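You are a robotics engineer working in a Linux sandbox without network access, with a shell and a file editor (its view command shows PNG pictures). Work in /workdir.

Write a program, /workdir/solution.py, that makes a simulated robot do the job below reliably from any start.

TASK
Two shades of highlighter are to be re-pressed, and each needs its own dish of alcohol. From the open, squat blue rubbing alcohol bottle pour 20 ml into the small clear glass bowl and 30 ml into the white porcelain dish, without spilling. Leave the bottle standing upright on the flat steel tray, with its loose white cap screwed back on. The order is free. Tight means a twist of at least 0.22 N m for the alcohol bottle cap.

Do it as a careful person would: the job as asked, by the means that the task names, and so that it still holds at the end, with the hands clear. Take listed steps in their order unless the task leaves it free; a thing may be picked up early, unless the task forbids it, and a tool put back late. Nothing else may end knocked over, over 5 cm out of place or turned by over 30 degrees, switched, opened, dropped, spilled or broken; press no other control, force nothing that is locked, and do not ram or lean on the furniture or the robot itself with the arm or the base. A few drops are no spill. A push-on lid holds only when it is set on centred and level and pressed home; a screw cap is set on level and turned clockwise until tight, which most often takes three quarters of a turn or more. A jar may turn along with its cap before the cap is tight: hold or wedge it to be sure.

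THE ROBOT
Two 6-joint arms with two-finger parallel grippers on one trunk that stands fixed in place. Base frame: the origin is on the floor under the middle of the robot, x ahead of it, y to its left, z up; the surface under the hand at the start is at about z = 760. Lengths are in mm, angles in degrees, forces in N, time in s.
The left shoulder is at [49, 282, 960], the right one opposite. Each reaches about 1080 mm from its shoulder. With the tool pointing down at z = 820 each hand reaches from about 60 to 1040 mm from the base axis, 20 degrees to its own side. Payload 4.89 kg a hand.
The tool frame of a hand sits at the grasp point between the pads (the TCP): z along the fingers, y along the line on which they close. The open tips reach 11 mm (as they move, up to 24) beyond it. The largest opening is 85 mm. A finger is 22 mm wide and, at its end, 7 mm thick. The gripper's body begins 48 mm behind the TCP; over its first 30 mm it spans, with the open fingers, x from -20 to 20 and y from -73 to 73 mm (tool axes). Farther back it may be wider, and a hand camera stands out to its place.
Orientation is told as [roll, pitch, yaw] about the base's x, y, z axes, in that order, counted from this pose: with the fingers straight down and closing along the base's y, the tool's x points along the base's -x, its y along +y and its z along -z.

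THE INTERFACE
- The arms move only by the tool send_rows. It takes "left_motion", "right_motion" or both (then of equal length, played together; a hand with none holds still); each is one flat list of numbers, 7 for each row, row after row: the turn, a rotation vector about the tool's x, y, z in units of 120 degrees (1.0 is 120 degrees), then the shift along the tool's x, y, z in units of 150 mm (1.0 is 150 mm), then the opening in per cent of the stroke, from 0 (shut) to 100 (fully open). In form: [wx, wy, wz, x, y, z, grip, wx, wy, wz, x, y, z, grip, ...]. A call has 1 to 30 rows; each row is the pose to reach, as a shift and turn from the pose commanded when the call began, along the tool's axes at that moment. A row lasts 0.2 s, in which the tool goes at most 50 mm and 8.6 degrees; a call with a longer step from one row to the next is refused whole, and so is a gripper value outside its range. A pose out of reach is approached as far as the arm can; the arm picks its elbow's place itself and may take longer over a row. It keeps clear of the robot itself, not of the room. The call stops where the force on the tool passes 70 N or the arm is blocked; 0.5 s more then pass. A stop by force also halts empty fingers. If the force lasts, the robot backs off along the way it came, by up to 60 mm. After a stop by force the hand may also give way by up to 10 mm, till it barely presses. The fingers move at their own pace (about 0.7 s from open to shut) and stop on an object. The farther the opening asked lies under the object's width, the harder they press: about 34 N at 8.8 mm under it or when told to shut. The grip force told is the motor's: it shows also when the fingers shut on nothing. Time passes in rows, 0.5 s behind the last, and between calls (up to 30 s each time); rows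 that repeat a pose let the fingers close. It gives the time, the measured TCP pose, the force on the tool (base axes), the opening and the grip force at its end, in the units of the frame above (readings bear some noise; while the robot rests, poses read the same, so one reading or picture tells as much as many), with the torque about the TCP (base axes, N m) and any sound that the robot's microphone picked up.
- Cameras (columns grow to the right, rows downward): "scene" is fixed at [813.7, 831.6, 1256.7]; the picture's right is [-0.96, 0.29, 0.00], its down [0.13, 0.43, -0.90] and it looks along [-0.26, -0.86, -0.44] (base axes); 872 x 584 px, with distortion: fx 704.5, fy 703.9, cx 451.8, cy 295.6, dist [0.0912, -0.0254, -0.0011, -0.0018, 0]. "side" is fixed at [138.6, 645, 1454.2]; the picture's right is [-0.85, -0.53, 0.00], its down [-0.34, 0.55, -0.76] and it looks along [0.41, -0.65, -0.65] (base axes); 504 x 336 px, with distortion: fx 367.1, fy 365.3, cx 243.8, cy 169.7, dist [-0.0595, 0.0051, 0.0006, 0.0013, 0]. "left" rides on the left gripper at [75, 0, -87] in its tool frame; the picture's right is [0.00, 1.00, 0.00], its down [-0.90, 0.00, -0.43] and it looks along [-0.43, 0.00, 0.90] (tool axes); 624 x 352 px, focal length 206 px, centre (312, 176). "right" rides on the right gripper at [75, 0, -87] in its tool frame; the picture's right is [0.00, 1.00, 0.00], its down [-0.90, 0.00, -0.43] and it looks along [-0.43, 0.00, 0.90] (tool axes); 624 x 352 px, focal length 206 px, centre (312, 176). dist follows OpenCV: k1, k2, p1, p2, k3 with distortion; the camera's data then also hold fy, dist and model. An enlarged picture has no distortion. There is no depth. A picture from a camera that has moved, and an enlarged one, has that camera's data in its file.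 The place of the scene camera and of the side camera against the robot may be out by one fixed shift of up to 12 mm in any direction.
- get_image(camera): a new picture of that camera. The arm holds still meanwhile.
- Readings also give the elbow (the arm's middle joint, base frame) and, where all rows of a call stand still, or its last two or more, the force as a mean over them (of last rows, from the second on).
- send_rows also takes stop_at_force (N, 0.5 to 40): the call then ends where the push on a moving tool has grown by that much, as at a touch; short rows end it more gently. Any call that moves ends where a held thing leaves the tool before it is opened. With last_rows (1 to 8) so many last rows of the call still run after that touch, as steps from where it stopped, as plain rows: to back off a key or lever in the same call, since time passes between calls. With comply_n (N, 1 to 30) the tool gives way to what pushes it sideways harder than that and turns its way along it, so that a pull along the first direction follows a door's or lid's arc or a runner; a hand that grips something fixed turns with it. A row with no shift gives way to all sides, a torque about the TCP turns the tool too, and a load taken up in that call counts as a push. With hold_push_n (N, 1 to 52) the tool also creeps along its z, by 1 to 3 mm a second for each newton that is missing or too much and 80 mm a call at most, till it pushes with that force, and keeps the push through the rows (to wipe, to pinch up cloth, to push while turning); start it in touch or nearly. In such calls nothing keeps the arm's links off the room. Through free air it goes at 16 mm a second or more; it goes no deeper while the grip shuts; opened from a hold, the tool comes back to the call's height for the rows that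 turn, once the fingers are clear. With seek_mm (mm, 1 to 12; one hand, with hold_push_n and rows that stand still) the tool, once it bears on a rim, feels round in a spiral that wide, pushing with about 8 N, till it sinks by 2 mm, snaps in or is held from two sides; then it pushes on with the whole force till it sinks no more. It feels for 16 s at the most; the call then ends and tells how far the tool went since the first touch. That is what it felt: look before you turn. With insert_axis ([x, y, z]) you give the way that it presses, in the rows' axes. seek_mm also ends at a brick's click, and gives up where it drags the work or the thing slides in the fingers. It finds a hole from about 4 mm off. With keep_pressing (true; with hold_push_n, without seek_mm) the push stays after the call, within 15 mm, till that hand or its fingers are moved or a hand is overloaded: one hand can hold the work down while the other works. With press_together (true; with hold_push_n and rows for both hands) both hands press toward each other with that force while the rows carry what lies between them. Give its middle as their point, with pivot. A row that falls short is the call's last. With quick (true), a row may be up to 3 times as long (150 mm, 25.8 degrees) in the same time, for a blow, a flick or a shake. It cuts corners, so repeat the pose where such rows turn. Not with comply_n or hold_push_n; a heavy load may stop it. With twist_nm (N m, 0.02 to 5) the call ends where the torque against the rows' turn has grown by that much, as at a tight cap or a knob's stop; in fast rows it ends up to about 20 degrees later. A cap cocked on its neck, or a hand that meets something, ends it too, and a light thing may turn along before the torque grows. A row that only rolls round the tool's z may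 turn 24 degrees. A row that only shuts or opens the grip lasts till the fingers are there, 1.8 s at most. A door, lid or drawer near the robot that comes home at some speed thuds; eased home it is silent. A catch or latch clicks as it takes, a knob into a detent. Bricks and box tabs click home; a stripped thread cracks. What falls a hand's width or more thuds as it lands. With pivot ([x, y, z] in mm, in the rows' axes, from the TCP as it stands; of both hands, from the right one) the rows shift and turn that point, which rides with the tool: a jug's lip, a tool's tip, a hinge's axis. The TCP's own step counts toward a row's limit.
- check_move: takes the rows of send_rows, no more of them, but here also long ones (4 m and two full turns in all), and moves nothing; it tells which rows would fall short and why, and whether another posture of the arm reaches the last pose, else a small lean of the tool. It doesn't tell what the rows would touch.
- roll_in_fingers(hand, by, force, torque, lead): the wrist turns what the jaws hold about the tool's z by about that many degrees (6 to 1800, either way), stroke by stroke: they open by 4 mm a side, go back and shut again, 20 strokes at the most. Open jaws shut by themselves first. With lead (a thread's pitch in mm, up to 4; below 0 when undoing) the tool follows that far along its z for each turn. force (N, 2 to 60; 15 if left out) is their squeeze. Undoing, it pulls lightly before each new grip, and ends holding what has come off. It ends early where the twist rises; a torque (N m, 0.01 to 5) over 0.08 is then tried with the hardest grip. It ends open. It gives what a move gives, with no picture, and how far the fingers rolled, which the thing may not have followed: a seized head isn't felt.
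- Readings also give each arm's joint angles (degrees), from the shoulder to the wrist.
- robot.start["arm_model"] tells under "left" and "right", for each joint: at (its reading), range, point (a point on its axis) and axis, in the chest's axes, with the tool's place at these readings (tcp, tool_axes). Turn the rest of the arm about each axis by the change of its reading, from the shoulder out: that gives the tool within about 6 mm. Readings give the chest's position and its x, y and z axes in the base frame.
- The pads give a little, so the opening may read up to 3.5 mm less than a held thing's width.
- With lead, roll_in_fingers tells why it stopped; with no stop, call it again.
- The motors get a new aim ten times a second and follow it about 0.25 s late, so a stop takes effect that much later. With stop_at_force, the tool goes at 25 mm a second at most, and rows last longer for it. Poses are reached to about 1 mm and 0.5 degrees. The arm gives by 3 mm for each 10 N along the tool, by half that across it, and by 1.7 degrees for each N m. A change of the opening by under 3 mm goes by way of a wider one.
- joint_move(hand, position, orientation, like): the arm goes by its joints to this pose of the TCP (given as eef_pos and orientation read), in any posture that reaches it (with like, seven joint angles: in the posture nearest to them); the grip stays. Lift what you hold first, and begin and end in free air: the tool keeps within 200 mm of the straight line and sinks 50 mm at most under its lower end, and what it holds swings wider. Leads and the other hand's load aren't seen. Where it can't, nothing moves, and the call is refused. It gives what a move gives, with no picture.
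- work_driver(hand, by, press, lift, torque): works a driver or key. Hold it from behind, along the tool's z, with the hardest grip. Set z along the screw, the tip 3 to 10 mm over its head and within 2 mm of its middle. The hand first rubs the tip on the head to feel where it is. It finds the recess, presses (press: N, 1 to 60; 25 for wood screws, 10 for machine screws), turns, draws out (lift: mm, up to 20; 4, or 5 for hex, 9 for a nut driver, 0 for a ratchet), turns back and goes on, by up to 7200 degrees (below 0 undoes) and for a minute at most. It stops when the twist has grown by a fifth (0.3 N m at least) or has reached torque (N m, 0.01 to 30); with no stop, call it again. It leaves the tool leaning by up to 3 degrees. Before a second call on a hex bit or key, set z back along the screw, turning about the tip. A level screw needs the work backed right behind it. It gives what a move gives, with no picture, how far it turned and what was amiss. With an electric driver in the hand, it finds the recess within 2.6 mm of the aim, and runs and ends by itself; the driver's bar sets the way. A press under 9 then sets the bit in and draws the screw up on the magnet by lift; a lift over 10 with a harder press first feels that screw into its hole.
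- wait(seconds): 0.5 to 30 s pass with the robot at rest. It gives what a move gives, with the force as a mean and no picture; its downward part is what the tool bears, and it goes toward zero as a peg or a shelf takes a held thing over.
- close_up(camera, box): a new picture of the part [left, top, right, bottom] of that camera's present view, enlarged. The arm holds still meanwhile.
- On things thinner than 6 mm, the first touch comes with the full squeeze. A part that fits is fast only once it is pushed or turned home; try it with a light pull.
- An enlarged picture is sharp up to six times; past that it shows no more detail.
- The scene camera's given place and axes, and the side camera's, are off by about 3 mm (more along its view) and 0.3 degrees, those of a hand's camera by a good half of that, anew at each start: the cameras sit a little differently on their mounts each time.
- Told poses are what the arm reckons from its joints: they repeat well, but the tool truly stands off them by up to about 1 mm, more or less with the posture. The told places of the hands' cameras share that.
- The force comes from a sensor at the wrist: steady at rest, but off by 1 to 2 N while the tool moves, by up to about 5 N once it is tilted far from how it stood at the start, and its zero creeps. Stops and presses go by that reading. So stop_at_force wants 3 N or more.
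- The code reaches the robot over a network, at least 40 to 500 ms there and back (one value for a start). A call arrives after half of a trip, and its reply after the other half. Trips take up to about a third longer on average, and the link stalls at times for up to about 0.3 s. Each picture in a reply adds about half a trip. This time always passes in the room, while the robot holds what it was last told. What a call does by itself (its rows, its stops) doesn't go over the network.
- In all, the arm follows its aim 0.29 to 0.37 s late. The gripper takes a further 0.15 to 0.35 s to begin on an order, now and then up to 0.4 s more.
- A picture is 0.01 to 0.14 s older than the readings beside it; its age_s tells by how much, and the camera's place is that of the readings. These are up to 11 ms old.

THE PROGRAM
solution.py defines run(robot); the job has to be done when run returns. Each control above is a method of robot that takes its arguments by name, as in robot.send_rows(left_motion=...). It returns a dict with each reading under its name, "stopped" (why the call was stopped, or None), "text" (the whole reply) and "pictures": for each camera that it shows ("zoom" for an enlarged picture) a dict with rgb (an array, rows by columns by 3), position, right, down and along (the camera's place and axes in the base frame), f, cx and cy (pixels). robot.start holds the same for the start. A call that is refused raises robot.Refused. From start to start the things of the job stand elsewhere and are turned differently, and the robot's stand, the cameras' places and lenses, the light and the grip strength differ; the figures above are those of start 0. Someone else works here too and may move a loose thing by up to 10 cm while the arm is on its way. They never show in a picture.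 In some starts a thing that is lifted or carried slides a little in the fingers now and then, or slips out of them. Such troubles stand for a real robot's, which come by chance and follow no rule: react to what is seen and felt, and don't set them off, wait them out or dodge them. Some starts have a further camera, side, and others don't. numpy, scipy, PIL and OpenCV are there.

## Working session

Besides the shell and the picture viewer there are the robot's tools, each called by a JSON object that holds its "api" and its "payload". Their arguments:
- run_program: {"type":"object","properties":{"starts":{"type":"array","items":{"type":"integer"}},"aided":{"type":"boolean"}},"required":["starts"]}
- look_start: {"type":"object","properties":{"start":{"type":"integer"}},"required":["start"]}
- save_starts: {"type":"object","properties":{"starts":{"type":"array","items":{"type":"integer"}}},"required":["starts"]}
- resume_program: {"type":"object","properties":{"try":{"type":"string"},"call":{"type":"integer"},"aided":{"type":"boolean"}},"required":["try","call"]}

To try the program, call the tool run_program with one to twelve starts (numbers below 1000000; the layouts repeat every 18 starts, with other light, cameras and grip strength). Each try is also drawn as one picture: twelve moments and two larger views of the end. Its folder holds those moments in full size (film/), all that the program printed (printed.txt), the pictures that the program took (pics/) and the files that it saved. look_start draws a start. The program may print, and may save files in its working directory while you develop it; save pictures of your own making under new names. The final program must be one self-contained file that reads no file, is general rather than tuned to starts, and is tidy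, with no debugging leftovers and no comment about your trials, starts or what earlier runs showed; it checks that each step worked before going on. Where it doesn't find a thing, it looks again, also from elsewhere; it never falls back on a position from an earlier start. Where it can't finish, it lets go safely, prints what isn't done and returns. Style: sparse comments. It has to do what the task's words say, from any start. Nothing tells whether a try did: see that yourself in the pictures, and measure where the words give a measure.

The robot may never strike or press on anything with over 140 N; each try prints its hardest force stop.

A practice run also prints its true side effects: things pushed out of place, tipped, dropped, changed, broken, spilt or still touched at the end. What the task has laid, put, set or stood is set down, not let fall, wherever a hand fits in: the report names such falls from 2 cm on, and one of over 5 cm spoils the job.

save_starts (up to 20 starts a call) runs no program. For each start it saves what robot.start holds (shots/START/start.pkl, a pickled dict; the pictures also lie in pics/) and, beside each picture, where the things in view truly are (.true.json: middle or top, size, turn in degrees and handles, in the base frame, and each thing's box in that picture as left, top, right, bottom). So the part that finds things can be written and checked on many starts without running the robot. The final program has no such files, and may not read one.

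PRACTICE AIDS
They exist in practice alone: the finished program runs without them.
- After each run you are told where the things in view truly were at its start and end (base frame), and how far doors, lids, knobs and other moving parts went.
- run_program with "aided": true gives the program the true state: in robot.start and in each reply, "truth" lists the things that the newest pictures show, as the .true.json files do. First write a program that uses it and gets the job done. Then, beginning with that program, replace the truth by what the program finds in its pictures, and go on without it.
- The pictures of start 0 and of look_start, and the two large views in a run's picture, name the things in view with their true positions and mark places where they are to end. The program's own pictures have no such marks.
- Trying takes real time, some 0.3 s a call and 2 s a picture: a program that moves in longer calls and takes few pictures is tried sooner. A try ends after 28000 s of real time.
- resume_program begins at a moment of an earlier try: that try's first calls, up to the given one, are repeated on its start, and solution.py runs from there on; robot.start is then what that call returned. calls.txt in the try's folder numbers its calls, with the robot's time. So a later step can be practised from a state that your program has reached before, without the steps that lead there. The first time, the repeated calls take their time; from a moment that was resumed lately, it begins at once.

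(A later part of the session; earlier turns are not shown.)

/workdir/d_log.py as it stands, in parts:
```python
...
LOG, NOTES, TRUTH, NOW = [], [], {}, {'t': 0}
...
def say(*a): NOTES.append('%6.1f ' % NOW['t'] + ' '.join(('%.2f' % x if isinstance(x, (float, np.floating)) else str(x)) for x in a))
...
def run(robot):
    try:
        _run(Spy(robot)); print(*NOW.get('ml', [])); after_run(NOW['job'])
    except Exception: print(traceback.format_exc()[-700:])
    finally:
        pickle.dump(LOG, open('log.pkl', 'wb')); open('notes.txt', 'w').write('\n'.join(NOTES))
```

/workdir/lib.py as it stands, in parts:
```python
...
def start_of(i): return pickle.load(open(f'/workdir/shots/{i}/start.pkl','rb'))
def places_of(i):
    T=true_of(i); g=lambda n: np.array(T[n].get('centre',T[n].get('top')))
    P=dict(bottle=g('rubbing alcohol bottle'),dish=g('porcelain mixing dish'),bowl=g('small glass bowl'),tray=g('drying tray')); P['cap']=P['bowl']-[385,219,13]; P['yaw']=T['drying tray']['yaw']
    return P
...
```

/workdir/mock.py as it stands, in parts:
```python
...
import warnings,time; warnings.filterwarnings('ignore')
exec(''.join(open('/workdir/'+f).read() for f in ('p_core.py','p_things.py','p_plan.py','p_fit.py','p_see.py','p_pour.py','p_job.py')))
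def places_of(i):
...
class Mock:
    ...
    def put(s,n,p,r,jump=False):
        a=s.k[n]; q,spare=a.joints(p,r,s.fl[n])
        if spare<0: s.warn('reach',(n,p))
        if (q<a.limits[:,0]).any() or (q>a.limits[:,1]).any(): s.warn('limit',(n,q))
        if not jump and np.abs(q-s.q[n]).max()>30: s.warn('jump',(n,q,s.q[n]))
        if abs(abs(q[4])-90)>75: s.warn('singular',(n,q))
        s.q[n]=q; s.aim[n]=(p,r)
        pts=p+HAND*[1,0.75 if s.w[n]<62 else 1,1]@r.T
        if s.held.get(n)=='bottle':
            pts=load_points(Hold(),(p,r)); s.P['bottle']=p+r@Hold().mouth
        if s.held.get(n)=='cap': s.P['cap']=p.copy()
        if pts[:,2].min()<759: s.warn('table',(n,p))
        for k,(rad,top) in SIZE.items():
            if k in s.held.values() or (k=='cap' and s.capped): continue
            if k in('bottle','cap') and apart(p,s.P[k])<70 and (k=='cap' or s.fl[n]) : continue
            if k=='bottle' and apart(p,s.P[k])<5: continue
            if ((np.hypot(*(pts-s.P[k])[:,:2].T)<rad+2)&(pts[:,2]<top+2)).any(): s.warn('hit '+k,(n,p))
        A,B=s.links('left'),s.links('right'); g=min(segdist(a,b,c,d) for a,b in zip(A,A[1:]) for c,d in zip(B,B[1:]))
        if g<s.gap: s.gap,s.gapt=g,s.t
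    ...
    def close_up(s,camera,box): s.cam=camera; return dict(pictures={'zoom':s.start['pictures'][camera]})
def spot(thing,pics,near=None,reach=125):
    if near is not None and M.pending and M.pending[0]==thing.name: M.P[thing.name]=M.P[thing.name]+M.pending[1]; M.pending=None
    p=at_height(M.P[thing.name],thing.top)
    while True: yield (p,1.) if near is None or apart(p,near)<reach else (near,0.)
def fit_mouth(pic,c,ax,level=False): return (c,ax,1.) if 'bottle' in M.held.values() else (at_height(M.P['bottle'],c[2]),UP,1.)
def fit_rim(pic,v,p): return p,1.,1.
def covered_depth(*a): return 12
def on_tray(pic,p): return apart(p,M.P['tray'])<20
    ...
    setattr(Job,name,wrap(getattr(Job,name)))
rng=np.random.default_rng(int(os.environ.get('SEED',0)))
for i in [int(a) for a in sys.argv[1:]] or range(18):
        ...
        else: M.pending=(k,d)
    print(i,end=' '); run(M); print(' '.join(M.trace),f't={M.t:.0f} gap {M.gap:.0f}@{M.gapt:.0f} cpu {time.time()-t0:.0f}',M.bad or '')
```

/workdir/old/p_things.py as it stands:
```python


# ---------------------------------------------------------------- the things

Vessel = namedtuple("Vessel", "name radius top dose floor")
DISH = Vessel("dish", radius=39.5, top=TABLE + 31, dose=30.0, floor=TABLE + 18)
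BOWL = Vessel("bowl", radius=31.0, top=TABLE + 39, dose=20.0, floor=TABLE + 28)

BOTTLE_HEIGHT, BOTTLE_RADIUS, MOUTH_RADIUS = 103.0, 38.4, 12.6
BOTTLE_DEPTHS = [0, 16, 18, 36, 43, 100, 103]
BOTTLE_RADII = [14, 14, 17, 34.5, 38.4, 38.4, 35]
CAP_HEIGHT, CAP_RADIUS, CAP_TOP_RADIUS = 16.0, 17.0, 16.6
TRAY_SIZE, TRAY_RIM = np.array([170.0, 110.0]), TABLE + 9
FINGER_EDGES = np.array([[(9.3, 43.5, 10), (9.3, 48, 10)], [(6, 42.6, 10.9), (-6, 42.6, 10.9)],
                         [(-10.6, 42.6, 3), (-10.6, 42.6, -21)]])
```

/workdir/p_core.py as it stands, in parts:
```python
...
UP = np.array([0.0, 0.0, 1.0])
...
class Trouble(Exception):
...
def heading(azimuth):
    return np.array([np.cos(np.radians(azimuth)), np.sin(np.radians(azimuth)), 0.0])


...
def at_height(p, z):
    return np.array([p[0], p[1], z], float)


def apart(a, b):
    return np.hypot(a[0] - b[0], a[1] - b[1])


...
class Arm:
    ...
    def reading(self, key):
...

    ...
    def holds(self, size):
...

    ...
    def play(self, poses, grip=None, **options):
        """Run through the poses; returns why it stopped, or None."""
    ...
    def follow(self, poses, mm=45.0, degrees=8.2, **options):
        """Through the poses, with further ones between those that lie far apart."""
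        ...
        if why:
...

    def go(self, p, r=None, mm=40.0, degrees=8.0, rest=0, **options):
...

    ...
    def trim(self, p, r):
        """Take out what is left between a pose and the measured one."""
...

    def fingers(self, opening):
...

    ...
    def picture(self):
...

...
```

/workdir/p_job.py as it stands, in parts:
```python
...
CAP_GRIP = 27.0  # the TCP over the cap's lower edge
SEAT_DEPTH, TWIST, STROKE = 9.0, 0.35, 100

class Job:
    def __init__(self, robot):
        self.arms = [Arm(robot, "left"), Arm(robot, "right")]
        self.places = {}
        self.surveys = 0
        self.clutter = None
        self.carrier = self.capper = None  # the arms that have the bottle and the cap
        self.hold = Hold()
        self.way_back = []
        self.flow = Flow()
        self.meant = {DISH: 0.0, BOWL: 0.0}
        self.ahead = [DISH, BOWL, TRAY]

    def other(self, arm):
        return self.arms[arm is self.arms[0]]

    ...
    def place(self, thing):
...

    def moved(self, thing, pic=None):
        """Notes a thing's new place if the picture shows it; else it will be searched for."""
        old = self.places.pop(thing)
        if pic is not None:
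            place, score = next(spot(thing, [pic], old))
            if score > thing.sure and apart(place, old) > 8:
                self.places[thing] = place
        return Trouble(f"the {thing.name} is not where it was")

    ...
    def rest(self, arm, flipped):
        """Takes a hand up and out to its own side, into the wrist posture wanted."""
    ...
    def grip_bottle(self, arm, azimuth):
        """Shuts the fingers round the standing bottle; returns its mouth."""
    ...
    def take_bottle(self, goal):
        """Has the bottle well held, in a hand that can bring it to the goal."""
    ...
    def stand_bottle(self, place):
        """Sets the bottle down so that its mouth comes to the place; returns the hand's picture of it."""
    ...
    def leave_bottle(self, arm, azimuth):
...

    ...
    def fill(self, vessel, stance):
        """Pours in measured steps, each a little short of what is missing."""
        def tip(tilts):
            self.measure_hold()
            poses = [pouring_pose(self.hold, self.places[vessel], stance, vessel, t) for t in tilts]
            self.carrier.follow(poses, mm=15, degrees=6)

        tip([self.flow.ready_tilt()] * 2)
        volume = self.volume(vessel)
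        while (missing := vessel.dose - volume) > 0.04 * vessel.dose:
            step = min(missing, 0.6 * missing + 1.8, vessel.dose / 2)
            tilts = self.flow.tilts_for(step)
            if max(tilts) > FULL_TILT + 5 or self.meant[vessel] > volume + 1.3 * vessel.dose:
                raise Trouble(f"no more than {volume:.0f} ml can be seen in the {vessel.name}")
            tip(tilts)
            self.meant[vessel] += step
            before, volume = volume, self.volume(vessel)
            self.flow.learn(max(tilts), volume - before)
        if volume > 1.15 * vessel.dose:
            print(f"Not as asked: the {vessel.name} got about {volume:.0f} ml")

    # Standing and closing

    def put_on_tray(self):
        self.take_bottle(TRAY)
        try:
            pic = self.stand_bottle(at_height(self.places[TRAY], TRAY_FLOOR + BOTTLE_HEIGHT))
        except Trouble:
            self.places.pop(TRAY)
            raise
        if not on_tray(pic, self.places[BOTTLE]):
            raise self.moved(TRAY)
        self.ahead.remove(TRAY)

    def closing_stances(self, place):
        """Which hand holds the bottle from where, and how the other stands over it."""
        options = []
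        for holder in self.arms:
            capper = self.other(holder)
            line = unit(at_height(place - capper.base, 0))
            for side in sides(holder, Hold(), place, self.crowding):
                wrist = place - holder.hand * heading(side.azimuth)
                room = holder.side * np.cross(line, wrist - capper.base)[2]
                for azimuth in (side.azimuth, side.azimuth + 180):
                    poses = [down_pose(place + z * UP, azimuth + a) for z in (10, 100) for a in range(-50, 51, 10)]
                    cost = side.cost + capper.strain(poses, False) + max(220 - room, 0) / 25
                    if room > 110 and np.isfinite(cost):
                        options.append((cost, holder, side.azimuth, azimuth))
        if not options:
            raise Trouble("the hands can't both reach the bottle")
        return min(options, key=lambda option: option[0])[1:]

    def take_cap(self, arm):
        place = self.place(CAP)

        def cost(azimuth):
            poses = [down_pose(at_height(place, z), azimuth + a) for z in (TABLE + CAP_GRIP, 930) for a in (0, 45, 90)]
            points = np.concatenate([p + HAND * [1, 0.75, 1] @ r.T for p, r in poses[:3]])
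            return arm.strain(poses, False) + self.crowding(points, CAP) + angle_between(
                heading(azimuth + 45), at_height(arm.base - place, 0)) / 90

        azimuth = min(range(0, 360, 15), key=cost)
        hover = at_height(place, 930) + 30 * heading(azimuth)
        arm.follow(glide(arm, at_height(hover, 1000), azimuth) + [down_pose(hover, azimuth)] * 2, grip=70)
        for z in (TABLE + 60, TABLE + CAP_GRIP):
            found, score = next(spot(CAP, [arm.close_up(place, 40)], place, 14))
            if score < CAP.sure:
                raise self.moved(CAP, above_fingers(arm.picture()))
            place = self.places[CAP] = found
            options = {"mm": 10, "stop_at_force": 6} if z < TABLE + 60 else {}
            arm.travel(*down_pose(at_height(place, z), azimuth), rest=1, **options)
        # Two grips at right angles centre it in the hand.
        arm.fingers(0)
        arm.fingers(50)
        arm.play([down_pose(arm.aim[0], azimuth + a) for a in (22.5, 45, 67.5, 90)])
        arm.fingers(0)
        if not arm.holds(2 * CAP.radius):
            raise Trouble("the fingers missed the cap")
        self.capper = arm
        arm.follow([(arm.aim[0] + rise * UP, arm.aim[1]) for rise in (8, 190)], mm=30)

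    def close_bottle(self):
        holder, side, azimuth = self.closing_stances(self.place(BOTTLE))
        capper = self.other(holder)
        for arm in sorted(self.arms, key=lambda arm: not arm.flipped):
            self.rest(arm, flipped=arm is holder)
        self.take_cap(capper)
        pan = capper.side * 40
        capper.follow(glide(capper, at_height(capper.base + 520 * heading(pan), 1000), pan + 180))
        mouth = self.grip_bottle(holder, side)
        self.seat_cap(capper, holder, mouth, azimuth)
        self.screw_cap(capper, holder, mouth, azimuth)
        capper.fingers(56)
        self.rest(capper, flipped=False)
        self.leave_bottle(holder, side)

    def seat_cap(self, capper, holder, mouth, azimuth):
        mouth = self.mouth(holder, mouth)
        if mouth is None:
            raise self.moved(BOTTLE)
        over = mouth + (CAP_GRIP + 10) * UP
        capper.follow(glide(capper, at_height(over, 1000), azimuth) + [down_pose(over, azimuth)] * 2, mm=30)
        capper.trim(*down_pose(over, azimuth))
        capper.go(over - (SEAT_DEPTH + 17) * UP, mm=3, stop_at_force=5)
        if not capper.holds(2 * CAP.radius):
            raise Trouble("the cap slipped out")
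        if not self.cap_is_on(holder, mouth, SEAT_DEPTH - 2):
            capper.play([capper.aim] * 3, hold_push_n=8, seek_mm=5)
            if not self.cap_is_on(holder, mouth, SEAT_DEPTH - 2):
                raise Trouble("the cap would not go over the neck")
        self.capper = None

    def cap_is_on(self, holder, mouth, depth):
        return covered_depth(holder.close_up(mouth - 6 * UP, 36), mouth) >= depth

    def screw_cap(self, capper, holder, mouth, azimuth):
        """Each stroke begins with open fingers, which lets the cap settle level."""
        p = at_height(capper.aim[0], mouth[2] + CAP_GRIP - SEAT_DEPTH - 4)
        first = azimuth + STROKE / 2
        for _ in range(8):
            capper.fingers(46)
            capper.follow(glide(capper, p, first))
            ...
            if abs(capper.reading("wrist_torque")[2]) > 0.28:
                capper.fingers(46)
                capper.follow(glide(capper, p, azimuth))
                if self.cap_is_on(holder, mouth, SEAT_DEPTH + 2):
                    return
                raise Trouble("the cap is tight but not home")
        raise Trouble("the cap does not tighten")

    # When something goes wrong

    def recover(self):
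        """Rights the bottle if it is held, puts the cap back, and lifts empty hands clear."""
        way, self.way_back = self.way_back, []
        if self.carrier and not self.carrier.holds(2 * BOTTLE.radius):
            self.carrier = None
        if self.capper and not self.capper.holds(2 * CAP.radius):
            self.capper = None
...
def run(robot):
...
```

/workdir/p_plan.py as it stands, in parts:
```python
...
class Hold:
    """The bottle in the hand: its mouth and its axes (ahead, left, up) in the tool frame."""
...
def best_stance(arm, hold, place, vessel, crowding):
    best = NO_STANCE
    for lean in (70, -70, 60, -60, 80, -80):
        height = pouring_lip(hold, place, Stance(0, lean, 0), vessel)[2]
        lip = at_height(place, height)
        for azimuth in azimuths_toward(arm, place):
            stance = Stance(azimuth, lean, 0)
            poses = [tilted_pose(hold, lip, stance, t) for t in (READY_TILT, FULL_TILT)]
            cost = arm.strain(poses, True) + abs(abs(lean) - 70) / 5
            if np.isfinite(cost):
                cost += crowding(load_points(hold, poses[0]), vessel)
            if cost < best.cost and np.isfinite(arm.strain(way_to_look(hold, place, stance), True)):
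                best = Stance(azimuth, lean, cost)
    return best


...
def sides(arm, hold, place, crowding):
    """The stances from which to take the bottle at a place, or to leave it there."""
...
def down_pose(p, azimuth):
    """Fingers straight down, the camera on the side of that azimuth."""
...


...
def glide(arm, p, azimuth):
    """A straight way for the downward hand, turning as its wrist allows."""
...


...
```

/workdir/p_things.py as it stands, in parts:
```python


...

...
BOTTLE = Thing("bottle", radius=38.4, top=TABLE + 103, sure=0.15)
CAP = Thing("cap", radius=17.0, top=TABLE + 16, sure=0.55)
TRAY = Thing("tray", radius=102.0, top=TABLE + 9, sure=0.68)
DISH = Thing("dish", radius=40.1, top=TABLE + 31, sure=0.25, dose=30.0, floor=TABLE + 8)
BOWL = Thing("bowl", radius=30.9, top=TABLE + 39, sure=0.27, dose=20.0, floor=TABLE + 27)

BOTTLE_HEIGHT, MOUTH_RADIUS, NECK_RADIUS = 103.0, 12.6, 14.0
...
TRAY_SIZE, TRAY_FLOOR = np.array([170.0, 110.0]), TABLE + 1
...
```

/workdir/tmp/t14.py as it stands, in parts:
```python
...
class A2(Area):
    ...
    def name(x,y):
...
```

```bash
cd /workdir && python3 - <<'E'
s=open('p_things.py').read().replace("sure=0.25, dose=30","sure=0.3, dose=30").replace("sure=0.27, dose=20","sure=0.23, dose=20"); open('p_things.py','w').write(s)
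s=open('p_job.py').read()
s=s.replace("SEAT_DEPTH, TWIST, STROKE = 9.0, 0.35, 100","SEATED, HOME = 7.0, 13.5  # how much of the neck the cap hides\nTWIST, TIGHT, STROKE = 0.35, 0.28, 100")
s=s.replace("        self.ahead = [DISH, BOWL, TRAY]\n","        self.ahead = [DISH, BOWL, TRAY]\n        self.stood = None  # the bottle's place on the tray\n        self.closed = False\n")
old=s[s.index("    def put_on_tray"):s.index("    def closing_stances")]
s=s.replace(old,'''    def still_on_tray(self):
        return self.stood is not None and not self.carrier and apart(self.place(BOTTLE), self.stood) < 8

    def put_on_tray(self):
        if self.still_on_tray():
            return
        self.stood = None
        self.take_bottle(TRAY)
        try:
            pic = self.stand_bottle(at_height(self.places[TRAY], TRAY_FLOOR + BOTTLE_HEIGHT))
        except Trouble:
            self.places.pop(TRAY)
            raise
        if not on_tray(pic, self.places[BOTTLE]):
            raise self.moved(TRAY)
        self.stood = self.places[BOTTLE]

''')
s=s.replace("""        arm.follow([(arm.aim[0] + rise * UP, arm.aim[1]) for rise in (8, 190)], mm=30)
""","""        arm.follow([(arm.aim[0] + rise * UP, arm.aim[1]) for rise in (8, 190)], mm=30)
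        self.check_cap()

    def check_cap(self):
        if not self.capper.holds(2 * CAP.radius):
            raise Trouble("the cap slipped out")
""")
old=s[s.index("    def close_bottle"):s.index("    # When something goes wrong")]
s=s.replace(old,'''    def close_bottle(self):
        """One hand holds the bottle on the tray while the other screws the cap on."""
        if self.closed:
            return
        self.put_on_tray()
        holder, side, azimuth = self.closing_stances(self.place(BOTTLE))
        capper = self.other(holder)
        self.place(CAP)
        for arm in sorted(self.arms, key=lambda arm: not arm.flipped):
            self.rest(arm, flipped=arm is holder)
        self.take_cap(capper)
        pan = capper.side * 40
        capper.follow(glide(capper, at_height(capper.base + 520 * heading(pan), 1000), pan + 180))
        mouth = self.grip_bottle(holder, side)
        if not self.still_on_tray():
            raise Trouble("the bottle has left its place on the tray")
        self.seat_cap(capper, holder, mouth, azimuth)
        self.screw_cap(capper, holder, mouth, azimuth)
        self.closed = True
        capper.fingers(56)
        self.rest(capper, flipped=False)
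        self.leave_bottle(holder, side)
        if not on_tray(holder.picture(), mouth):
            print("Not done: the closed bottle can't be seen on the tray")

    def seat_cap(self, capper, holder, mouth, azimuth):
        mouth = self.mouth(holder, mouth)
        if mouth is None:
            raise self.moved(BOTTLE)
        over = mouth + (CAP_GRIP + 14) * UP
        capper.follow(glide(capper, at_height(over, 1000), azimuth) + [down_pose(over, azimuth)] * 2, mm=30)
        capper.trim(*down_pose(over, azimuth))
        self.check_cap()
        capper.go(mouth + (CAP_GRIP - 16) * UP, mm=3, stop_at_force=5)
        for reach in (5, 8, None):
            self.check_cap()
            if self.covered(holder, mouth) >= SEATED:
                self.capper = None
                return
            if reach:
                capper.play([capper.aim] * 3, hold_push_n=8, seek_mm=reach)
        raise Trouble("the cap would not go over the neck")

    def covered(self, holder, mouth):
        return covered_depth(holder.close_up(mouth - 6 * UP, 36), mouth)

    def screw_cap(self, capper, holder, mouth, azimuth):
        p = at_height(capper.aim[0], mouth[2] + CAP_GRIP - 13)

        def stroke(way):
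            """Open fingers let the cap settle level before each grip. True once it binds."""
            first = azimuth + way * STROKE / 2
            capper.fingers(46)
            capper.follow(glide(capper, p, first))
            capper.fingers(0)
            if not capper.holds(2 * CAP.radius):
                raise Trouble("the cap left the neck")
            poses = [down_pose(p, first - way * a) for a in range(10, STROKE + 1, 10)]
            capper.play(poses, hold_push_n=5, **({"twist_nm": TWIST} if way > 0 else {}))
            return abs(capper.reading("wrist_torque")[2]) > TIGHT

        undo = 0
        for _ in range(3):
            for _ in range(undo):
                stroke(-1)
            strokes = next((n for n in range(1, 9) if stroke(1)), None)
            if strokes is None:
                raise Trouble("the cap does not tighten")
            capper.fingers(46)
            capper.follow(glide(capper, p, azimuth))
            # A cap that binds early and high sits cocked on the thread.
            if self.covered(holder, mouth) >= (HOME if strokes < 3 else HOME - 2.5):
                return
            undo = strokes + 1
        raise Trouble("the cap is tight but not home")

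''')
s=s.replace("""        if volume > 1.15 * vessel.dose:
            print(f"Not as asked: the {vessel.name} got about {volume:.0f} ml")
""","""        verdict = "Done" if volume < 1.12 * vessel.dose else "Too much"
        print(f"{verdict}: the {vessel.name} holds about {volume:.1f} ml")
""")
open('p_job.py','w').write(s)
s=open('mock.py').read().replace("def covered_depth(*a): return 12","def covered_depth(*a): return 15").replace("print(i,end=' '); run(M)","print(i,end=' '); run(M)")
s=s.replace("rng=np.random.default_rng","_print=print\ndef print(*a,**k):\n    if not str(a[0]).startswith('Done'): _print(*[str(x).replace('Trying again: the ','!') for x in a],end=k.get('end','\\n' if 'cpu' in str(a) else '; '))\nrng=np.random.default_rng")
open('mock.py','w').write(s)
E
for k in bottle dish bowl cap tray; do echo == $k; MOVE=$k python3 mock.py 2>&1 | sed 's/grip:[lr]-\?[0-9]*/g/g; s/ is not where it was//g; s/cpu [0-9]*//' | awk '/\{|Not|Could|Error|Trace|gap [0-9][0-9]@|gap 1[0-3][0-9]@/ {print; next} {n++} END {print n" clean"}' | cut -c1-420; done
```

```text
== bottle
18 clean
== dish
18 clean
== bowl
2 g dish:r30/70/0.1 stand g bowl:l-37/-70/5.1 stand g cap:l245 t=340 gap 210@298  {'table': (124, ('right', array([555.34,  27.88, 805.  ])))}
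17 clean
== cap
18 clean
== tray
18 clean
```

```bash
cd /workdir && python3 - <<'E'
s=open('mock.py').read()
s=s.replace("if near is None or apart(p,near)<reach else","if near is None or apart(p,near)<(min(reach,30) if os.environ.get('FAR') else reach) else").replace("pts[:,2].min()<759","pts[:,2].min()<757.5")
open('mock.py','w').write(s)
E
for sd in 1 2 3; do for k in bottle dish bowl cap tray; do echo -n "== $k $sd: "; FAR=1 SEED=$sd MOVE=$k python3 mock.py 2>&1 | sed 's/grip:[lr]-\?[0-9]*/g/g; s/ is not where it was//g; s/cpu [0-9]*//' | awk '/\{|Not|Could|Error|Trace|gap [0-9][0-9]@|gap 1[0-3][0-9]@/ {print; next} {n++} END {print n" clean"}' | cut -c1-330; done; done
```

```text
== bottle 1: 18 clean
== dish 1: 18 clean
== bowl 1: 14 Trying again: no hand can bring the bottle to the bowl; Trying again: no hand can bring the bottle to the bowl; Trying again: no hand can bring the bottle to the bowl; Trying again: no hand can bring the bottle to the bowl; Trying again: no hand can bring the bottle to the bowl; Trying again: no hand can bring the bottle to t
17 clean
== cap 1: 18 clean
== tray 1: 2 !hands can't both reach the bottle; !hands can't both reach the bottle; !hands can't both reach the bottle; !hands can't both reach the bottle; !hands can't both reach the bottle; !hands can't both reach the bottle; Not done: the cap screwed tight (the hands can't both reach the bottle); g dish:l-76/-70/0.2 bowl:l-41/-70/4.3 s
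15 !hands can't both reach the bottle; !hands can't both reach the bottle; !hands can't both reach the bottle; !hands can't both reach the bottle; !hands can't both reach the bottle; !hands can't both reach the bottle; Not done: the cap screwed tight (the hands can't both reach the bottle); g dish:l-84/-70/0.3 bowl:l-44/-70/4.3 
16 clean
== bottle 2: 18 clean
== dish 2: 18 clean
== bowl 2: 18 clean
== cap 2: 18 clean
== tray 2: 6 g dish:r78/70/3.7 bowl:r55/70/4.2 stand g cap:l239 t=250 gap 210@199  {'jump': (50, ('right', array([-29.95,  25.93, 143.5 ,  -7.11, -15.03, -86.41]), array([-18.21,   6.4 , 148.31,  25.17, -23.99, -37.02])))}
15 !hands can't both reach the bottle; !hands can't both reach the bottle; !hands can't both reach the bottle; !hands can't both reach the bottle; !hands can't both reach the bottle; !hands can't both reach the bottle; Not done: the cap screwed tight (the hands can't both reach the bottle); g dish:l-84/-70/0.3 bowl:l-44/-70/4.3 
16 clean
== bottle 3: 18 clean
== dish 3: 18 clean
== bowl 3: 18 clean
== cap 3: 14 !cap; g dish:r28/70/0.1 bowl:r32/80/7.8 stand g cap:l212 t=301 gap 210@264  {'hit dish': (204, ('left', array([ 558.14, -301.28,  795.25])))}
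17 clean
== tray 3: 2 !hands can't both reach the bottle; !hands can't both reach the bottle; !hands can't both reach the bottle; !hands can't both reach the bottle; !hands can't both reach the bottle; !hands can't both reach the bottle; Not done: the cap screwed tight (the hands can't both reach the bottle); g dish:l-76/-70/0.2 bowl:l-41/-70/4.3 s
16 !hands can't both reach the bottle; !hands can't both reach the bottle; !hands can't both reach the bottle; !hands can't both reach the bottle; !hands can't both reach the bottle; !hands can't both reach the bottle; Not done: the cap screwed tight (the hands can't both reach the bottle); g dish:l-77/-70/0.6 bowl:l-41/-70/4.3 
16 clean
```

```bash
cd /workdir && sed -i 's/for lean in (70, -70, 60, -60, 80, -80):/for lean in (70, -70, 60, -60, 80, -80, 90, -90):/' p_plan.py && cat > tmp/t28.py <<'E'
import sys; sys.path.insert(0,'.')
from lib import *
exec(open('p_job.py').read())
R=types.SimpleNamespace(start=start_of(2)); J=Job(R); J.crowding=lambda *a:0
print([tuple(places_of(i)['tray'][:2].astype(int).tolist()) for i in range(18)])
for y in range(560,-201,-40):
    row=''
    for x in range(300,801,25):
        pl=np.array([x,y,864.])
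        try: h,a,b=J.closing_stances(pl); row+=h.name[0]
        except Trouble: row+='.' if list(sides(J.arms[1],Hold(),pl,J.crowding)) else ' '
    print('%4d'%y,row)
E
python3 tmp/t28.py
```

```text
[(571, 307), (498, 381), (597, 420), (562, 228), (452, 194), (417, 263), (477, 343), (415, 410), (516, 59), (352, 8), (549, 376), (606, 242), (452, 294), (399, 151), (629, 58), (594, 419), (606, 435), (490, 387)]
 560 rrr                  
 520 .rrrrrrr             
 480 .rrrrrrrrrr          
 440 .rrrrrrrrrrrrr       
 400 .rrrrrrrrrrrrrrr     
 360 .rrrrrrrrrrrrrrrrr   
 320 .rrrrrrrrrrrrrrrrrrr 
 280 rrrrrrrrrrrrrrrrrrrrr
 240 rrrrrrrrrrrrrrrrrrrrr
 200 rrrrrrrrrrrrrrrrrrrrr
 160 rrrrrrrrrrrrrrrrrrrrr
 120 rrrrrrrrrrrrrrrrrrrrr
  80 rrrrrrrrrrrrrrrrrrrrr
  40 rrrrrrrrrrrrrrrrrrrrr
   0 rrrrrrrrrrrrrlrrrllrr
 -40 lllllllllllllllllllll
 -80 lllllllllllllllllllll
-120 lllllllllllllllllllll
-160 lllllllllllllllllllll
-200 lllllllllllllllllllll
```

```bash
cd /workdir && python3 - <<'E'
s=open('d_log.py').read()
s=s.replace("; print(*NOW.get('ml', []))","; say('ML', *NOW.get('ml', []))")
open('d_log.py','w').write(s)
E
./mk.sh p_core.py p_things.py p_plan.py p_fit.py p_see.py p_pour.py p_job.py d_log.py
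```

```text
1367 solution.py
```

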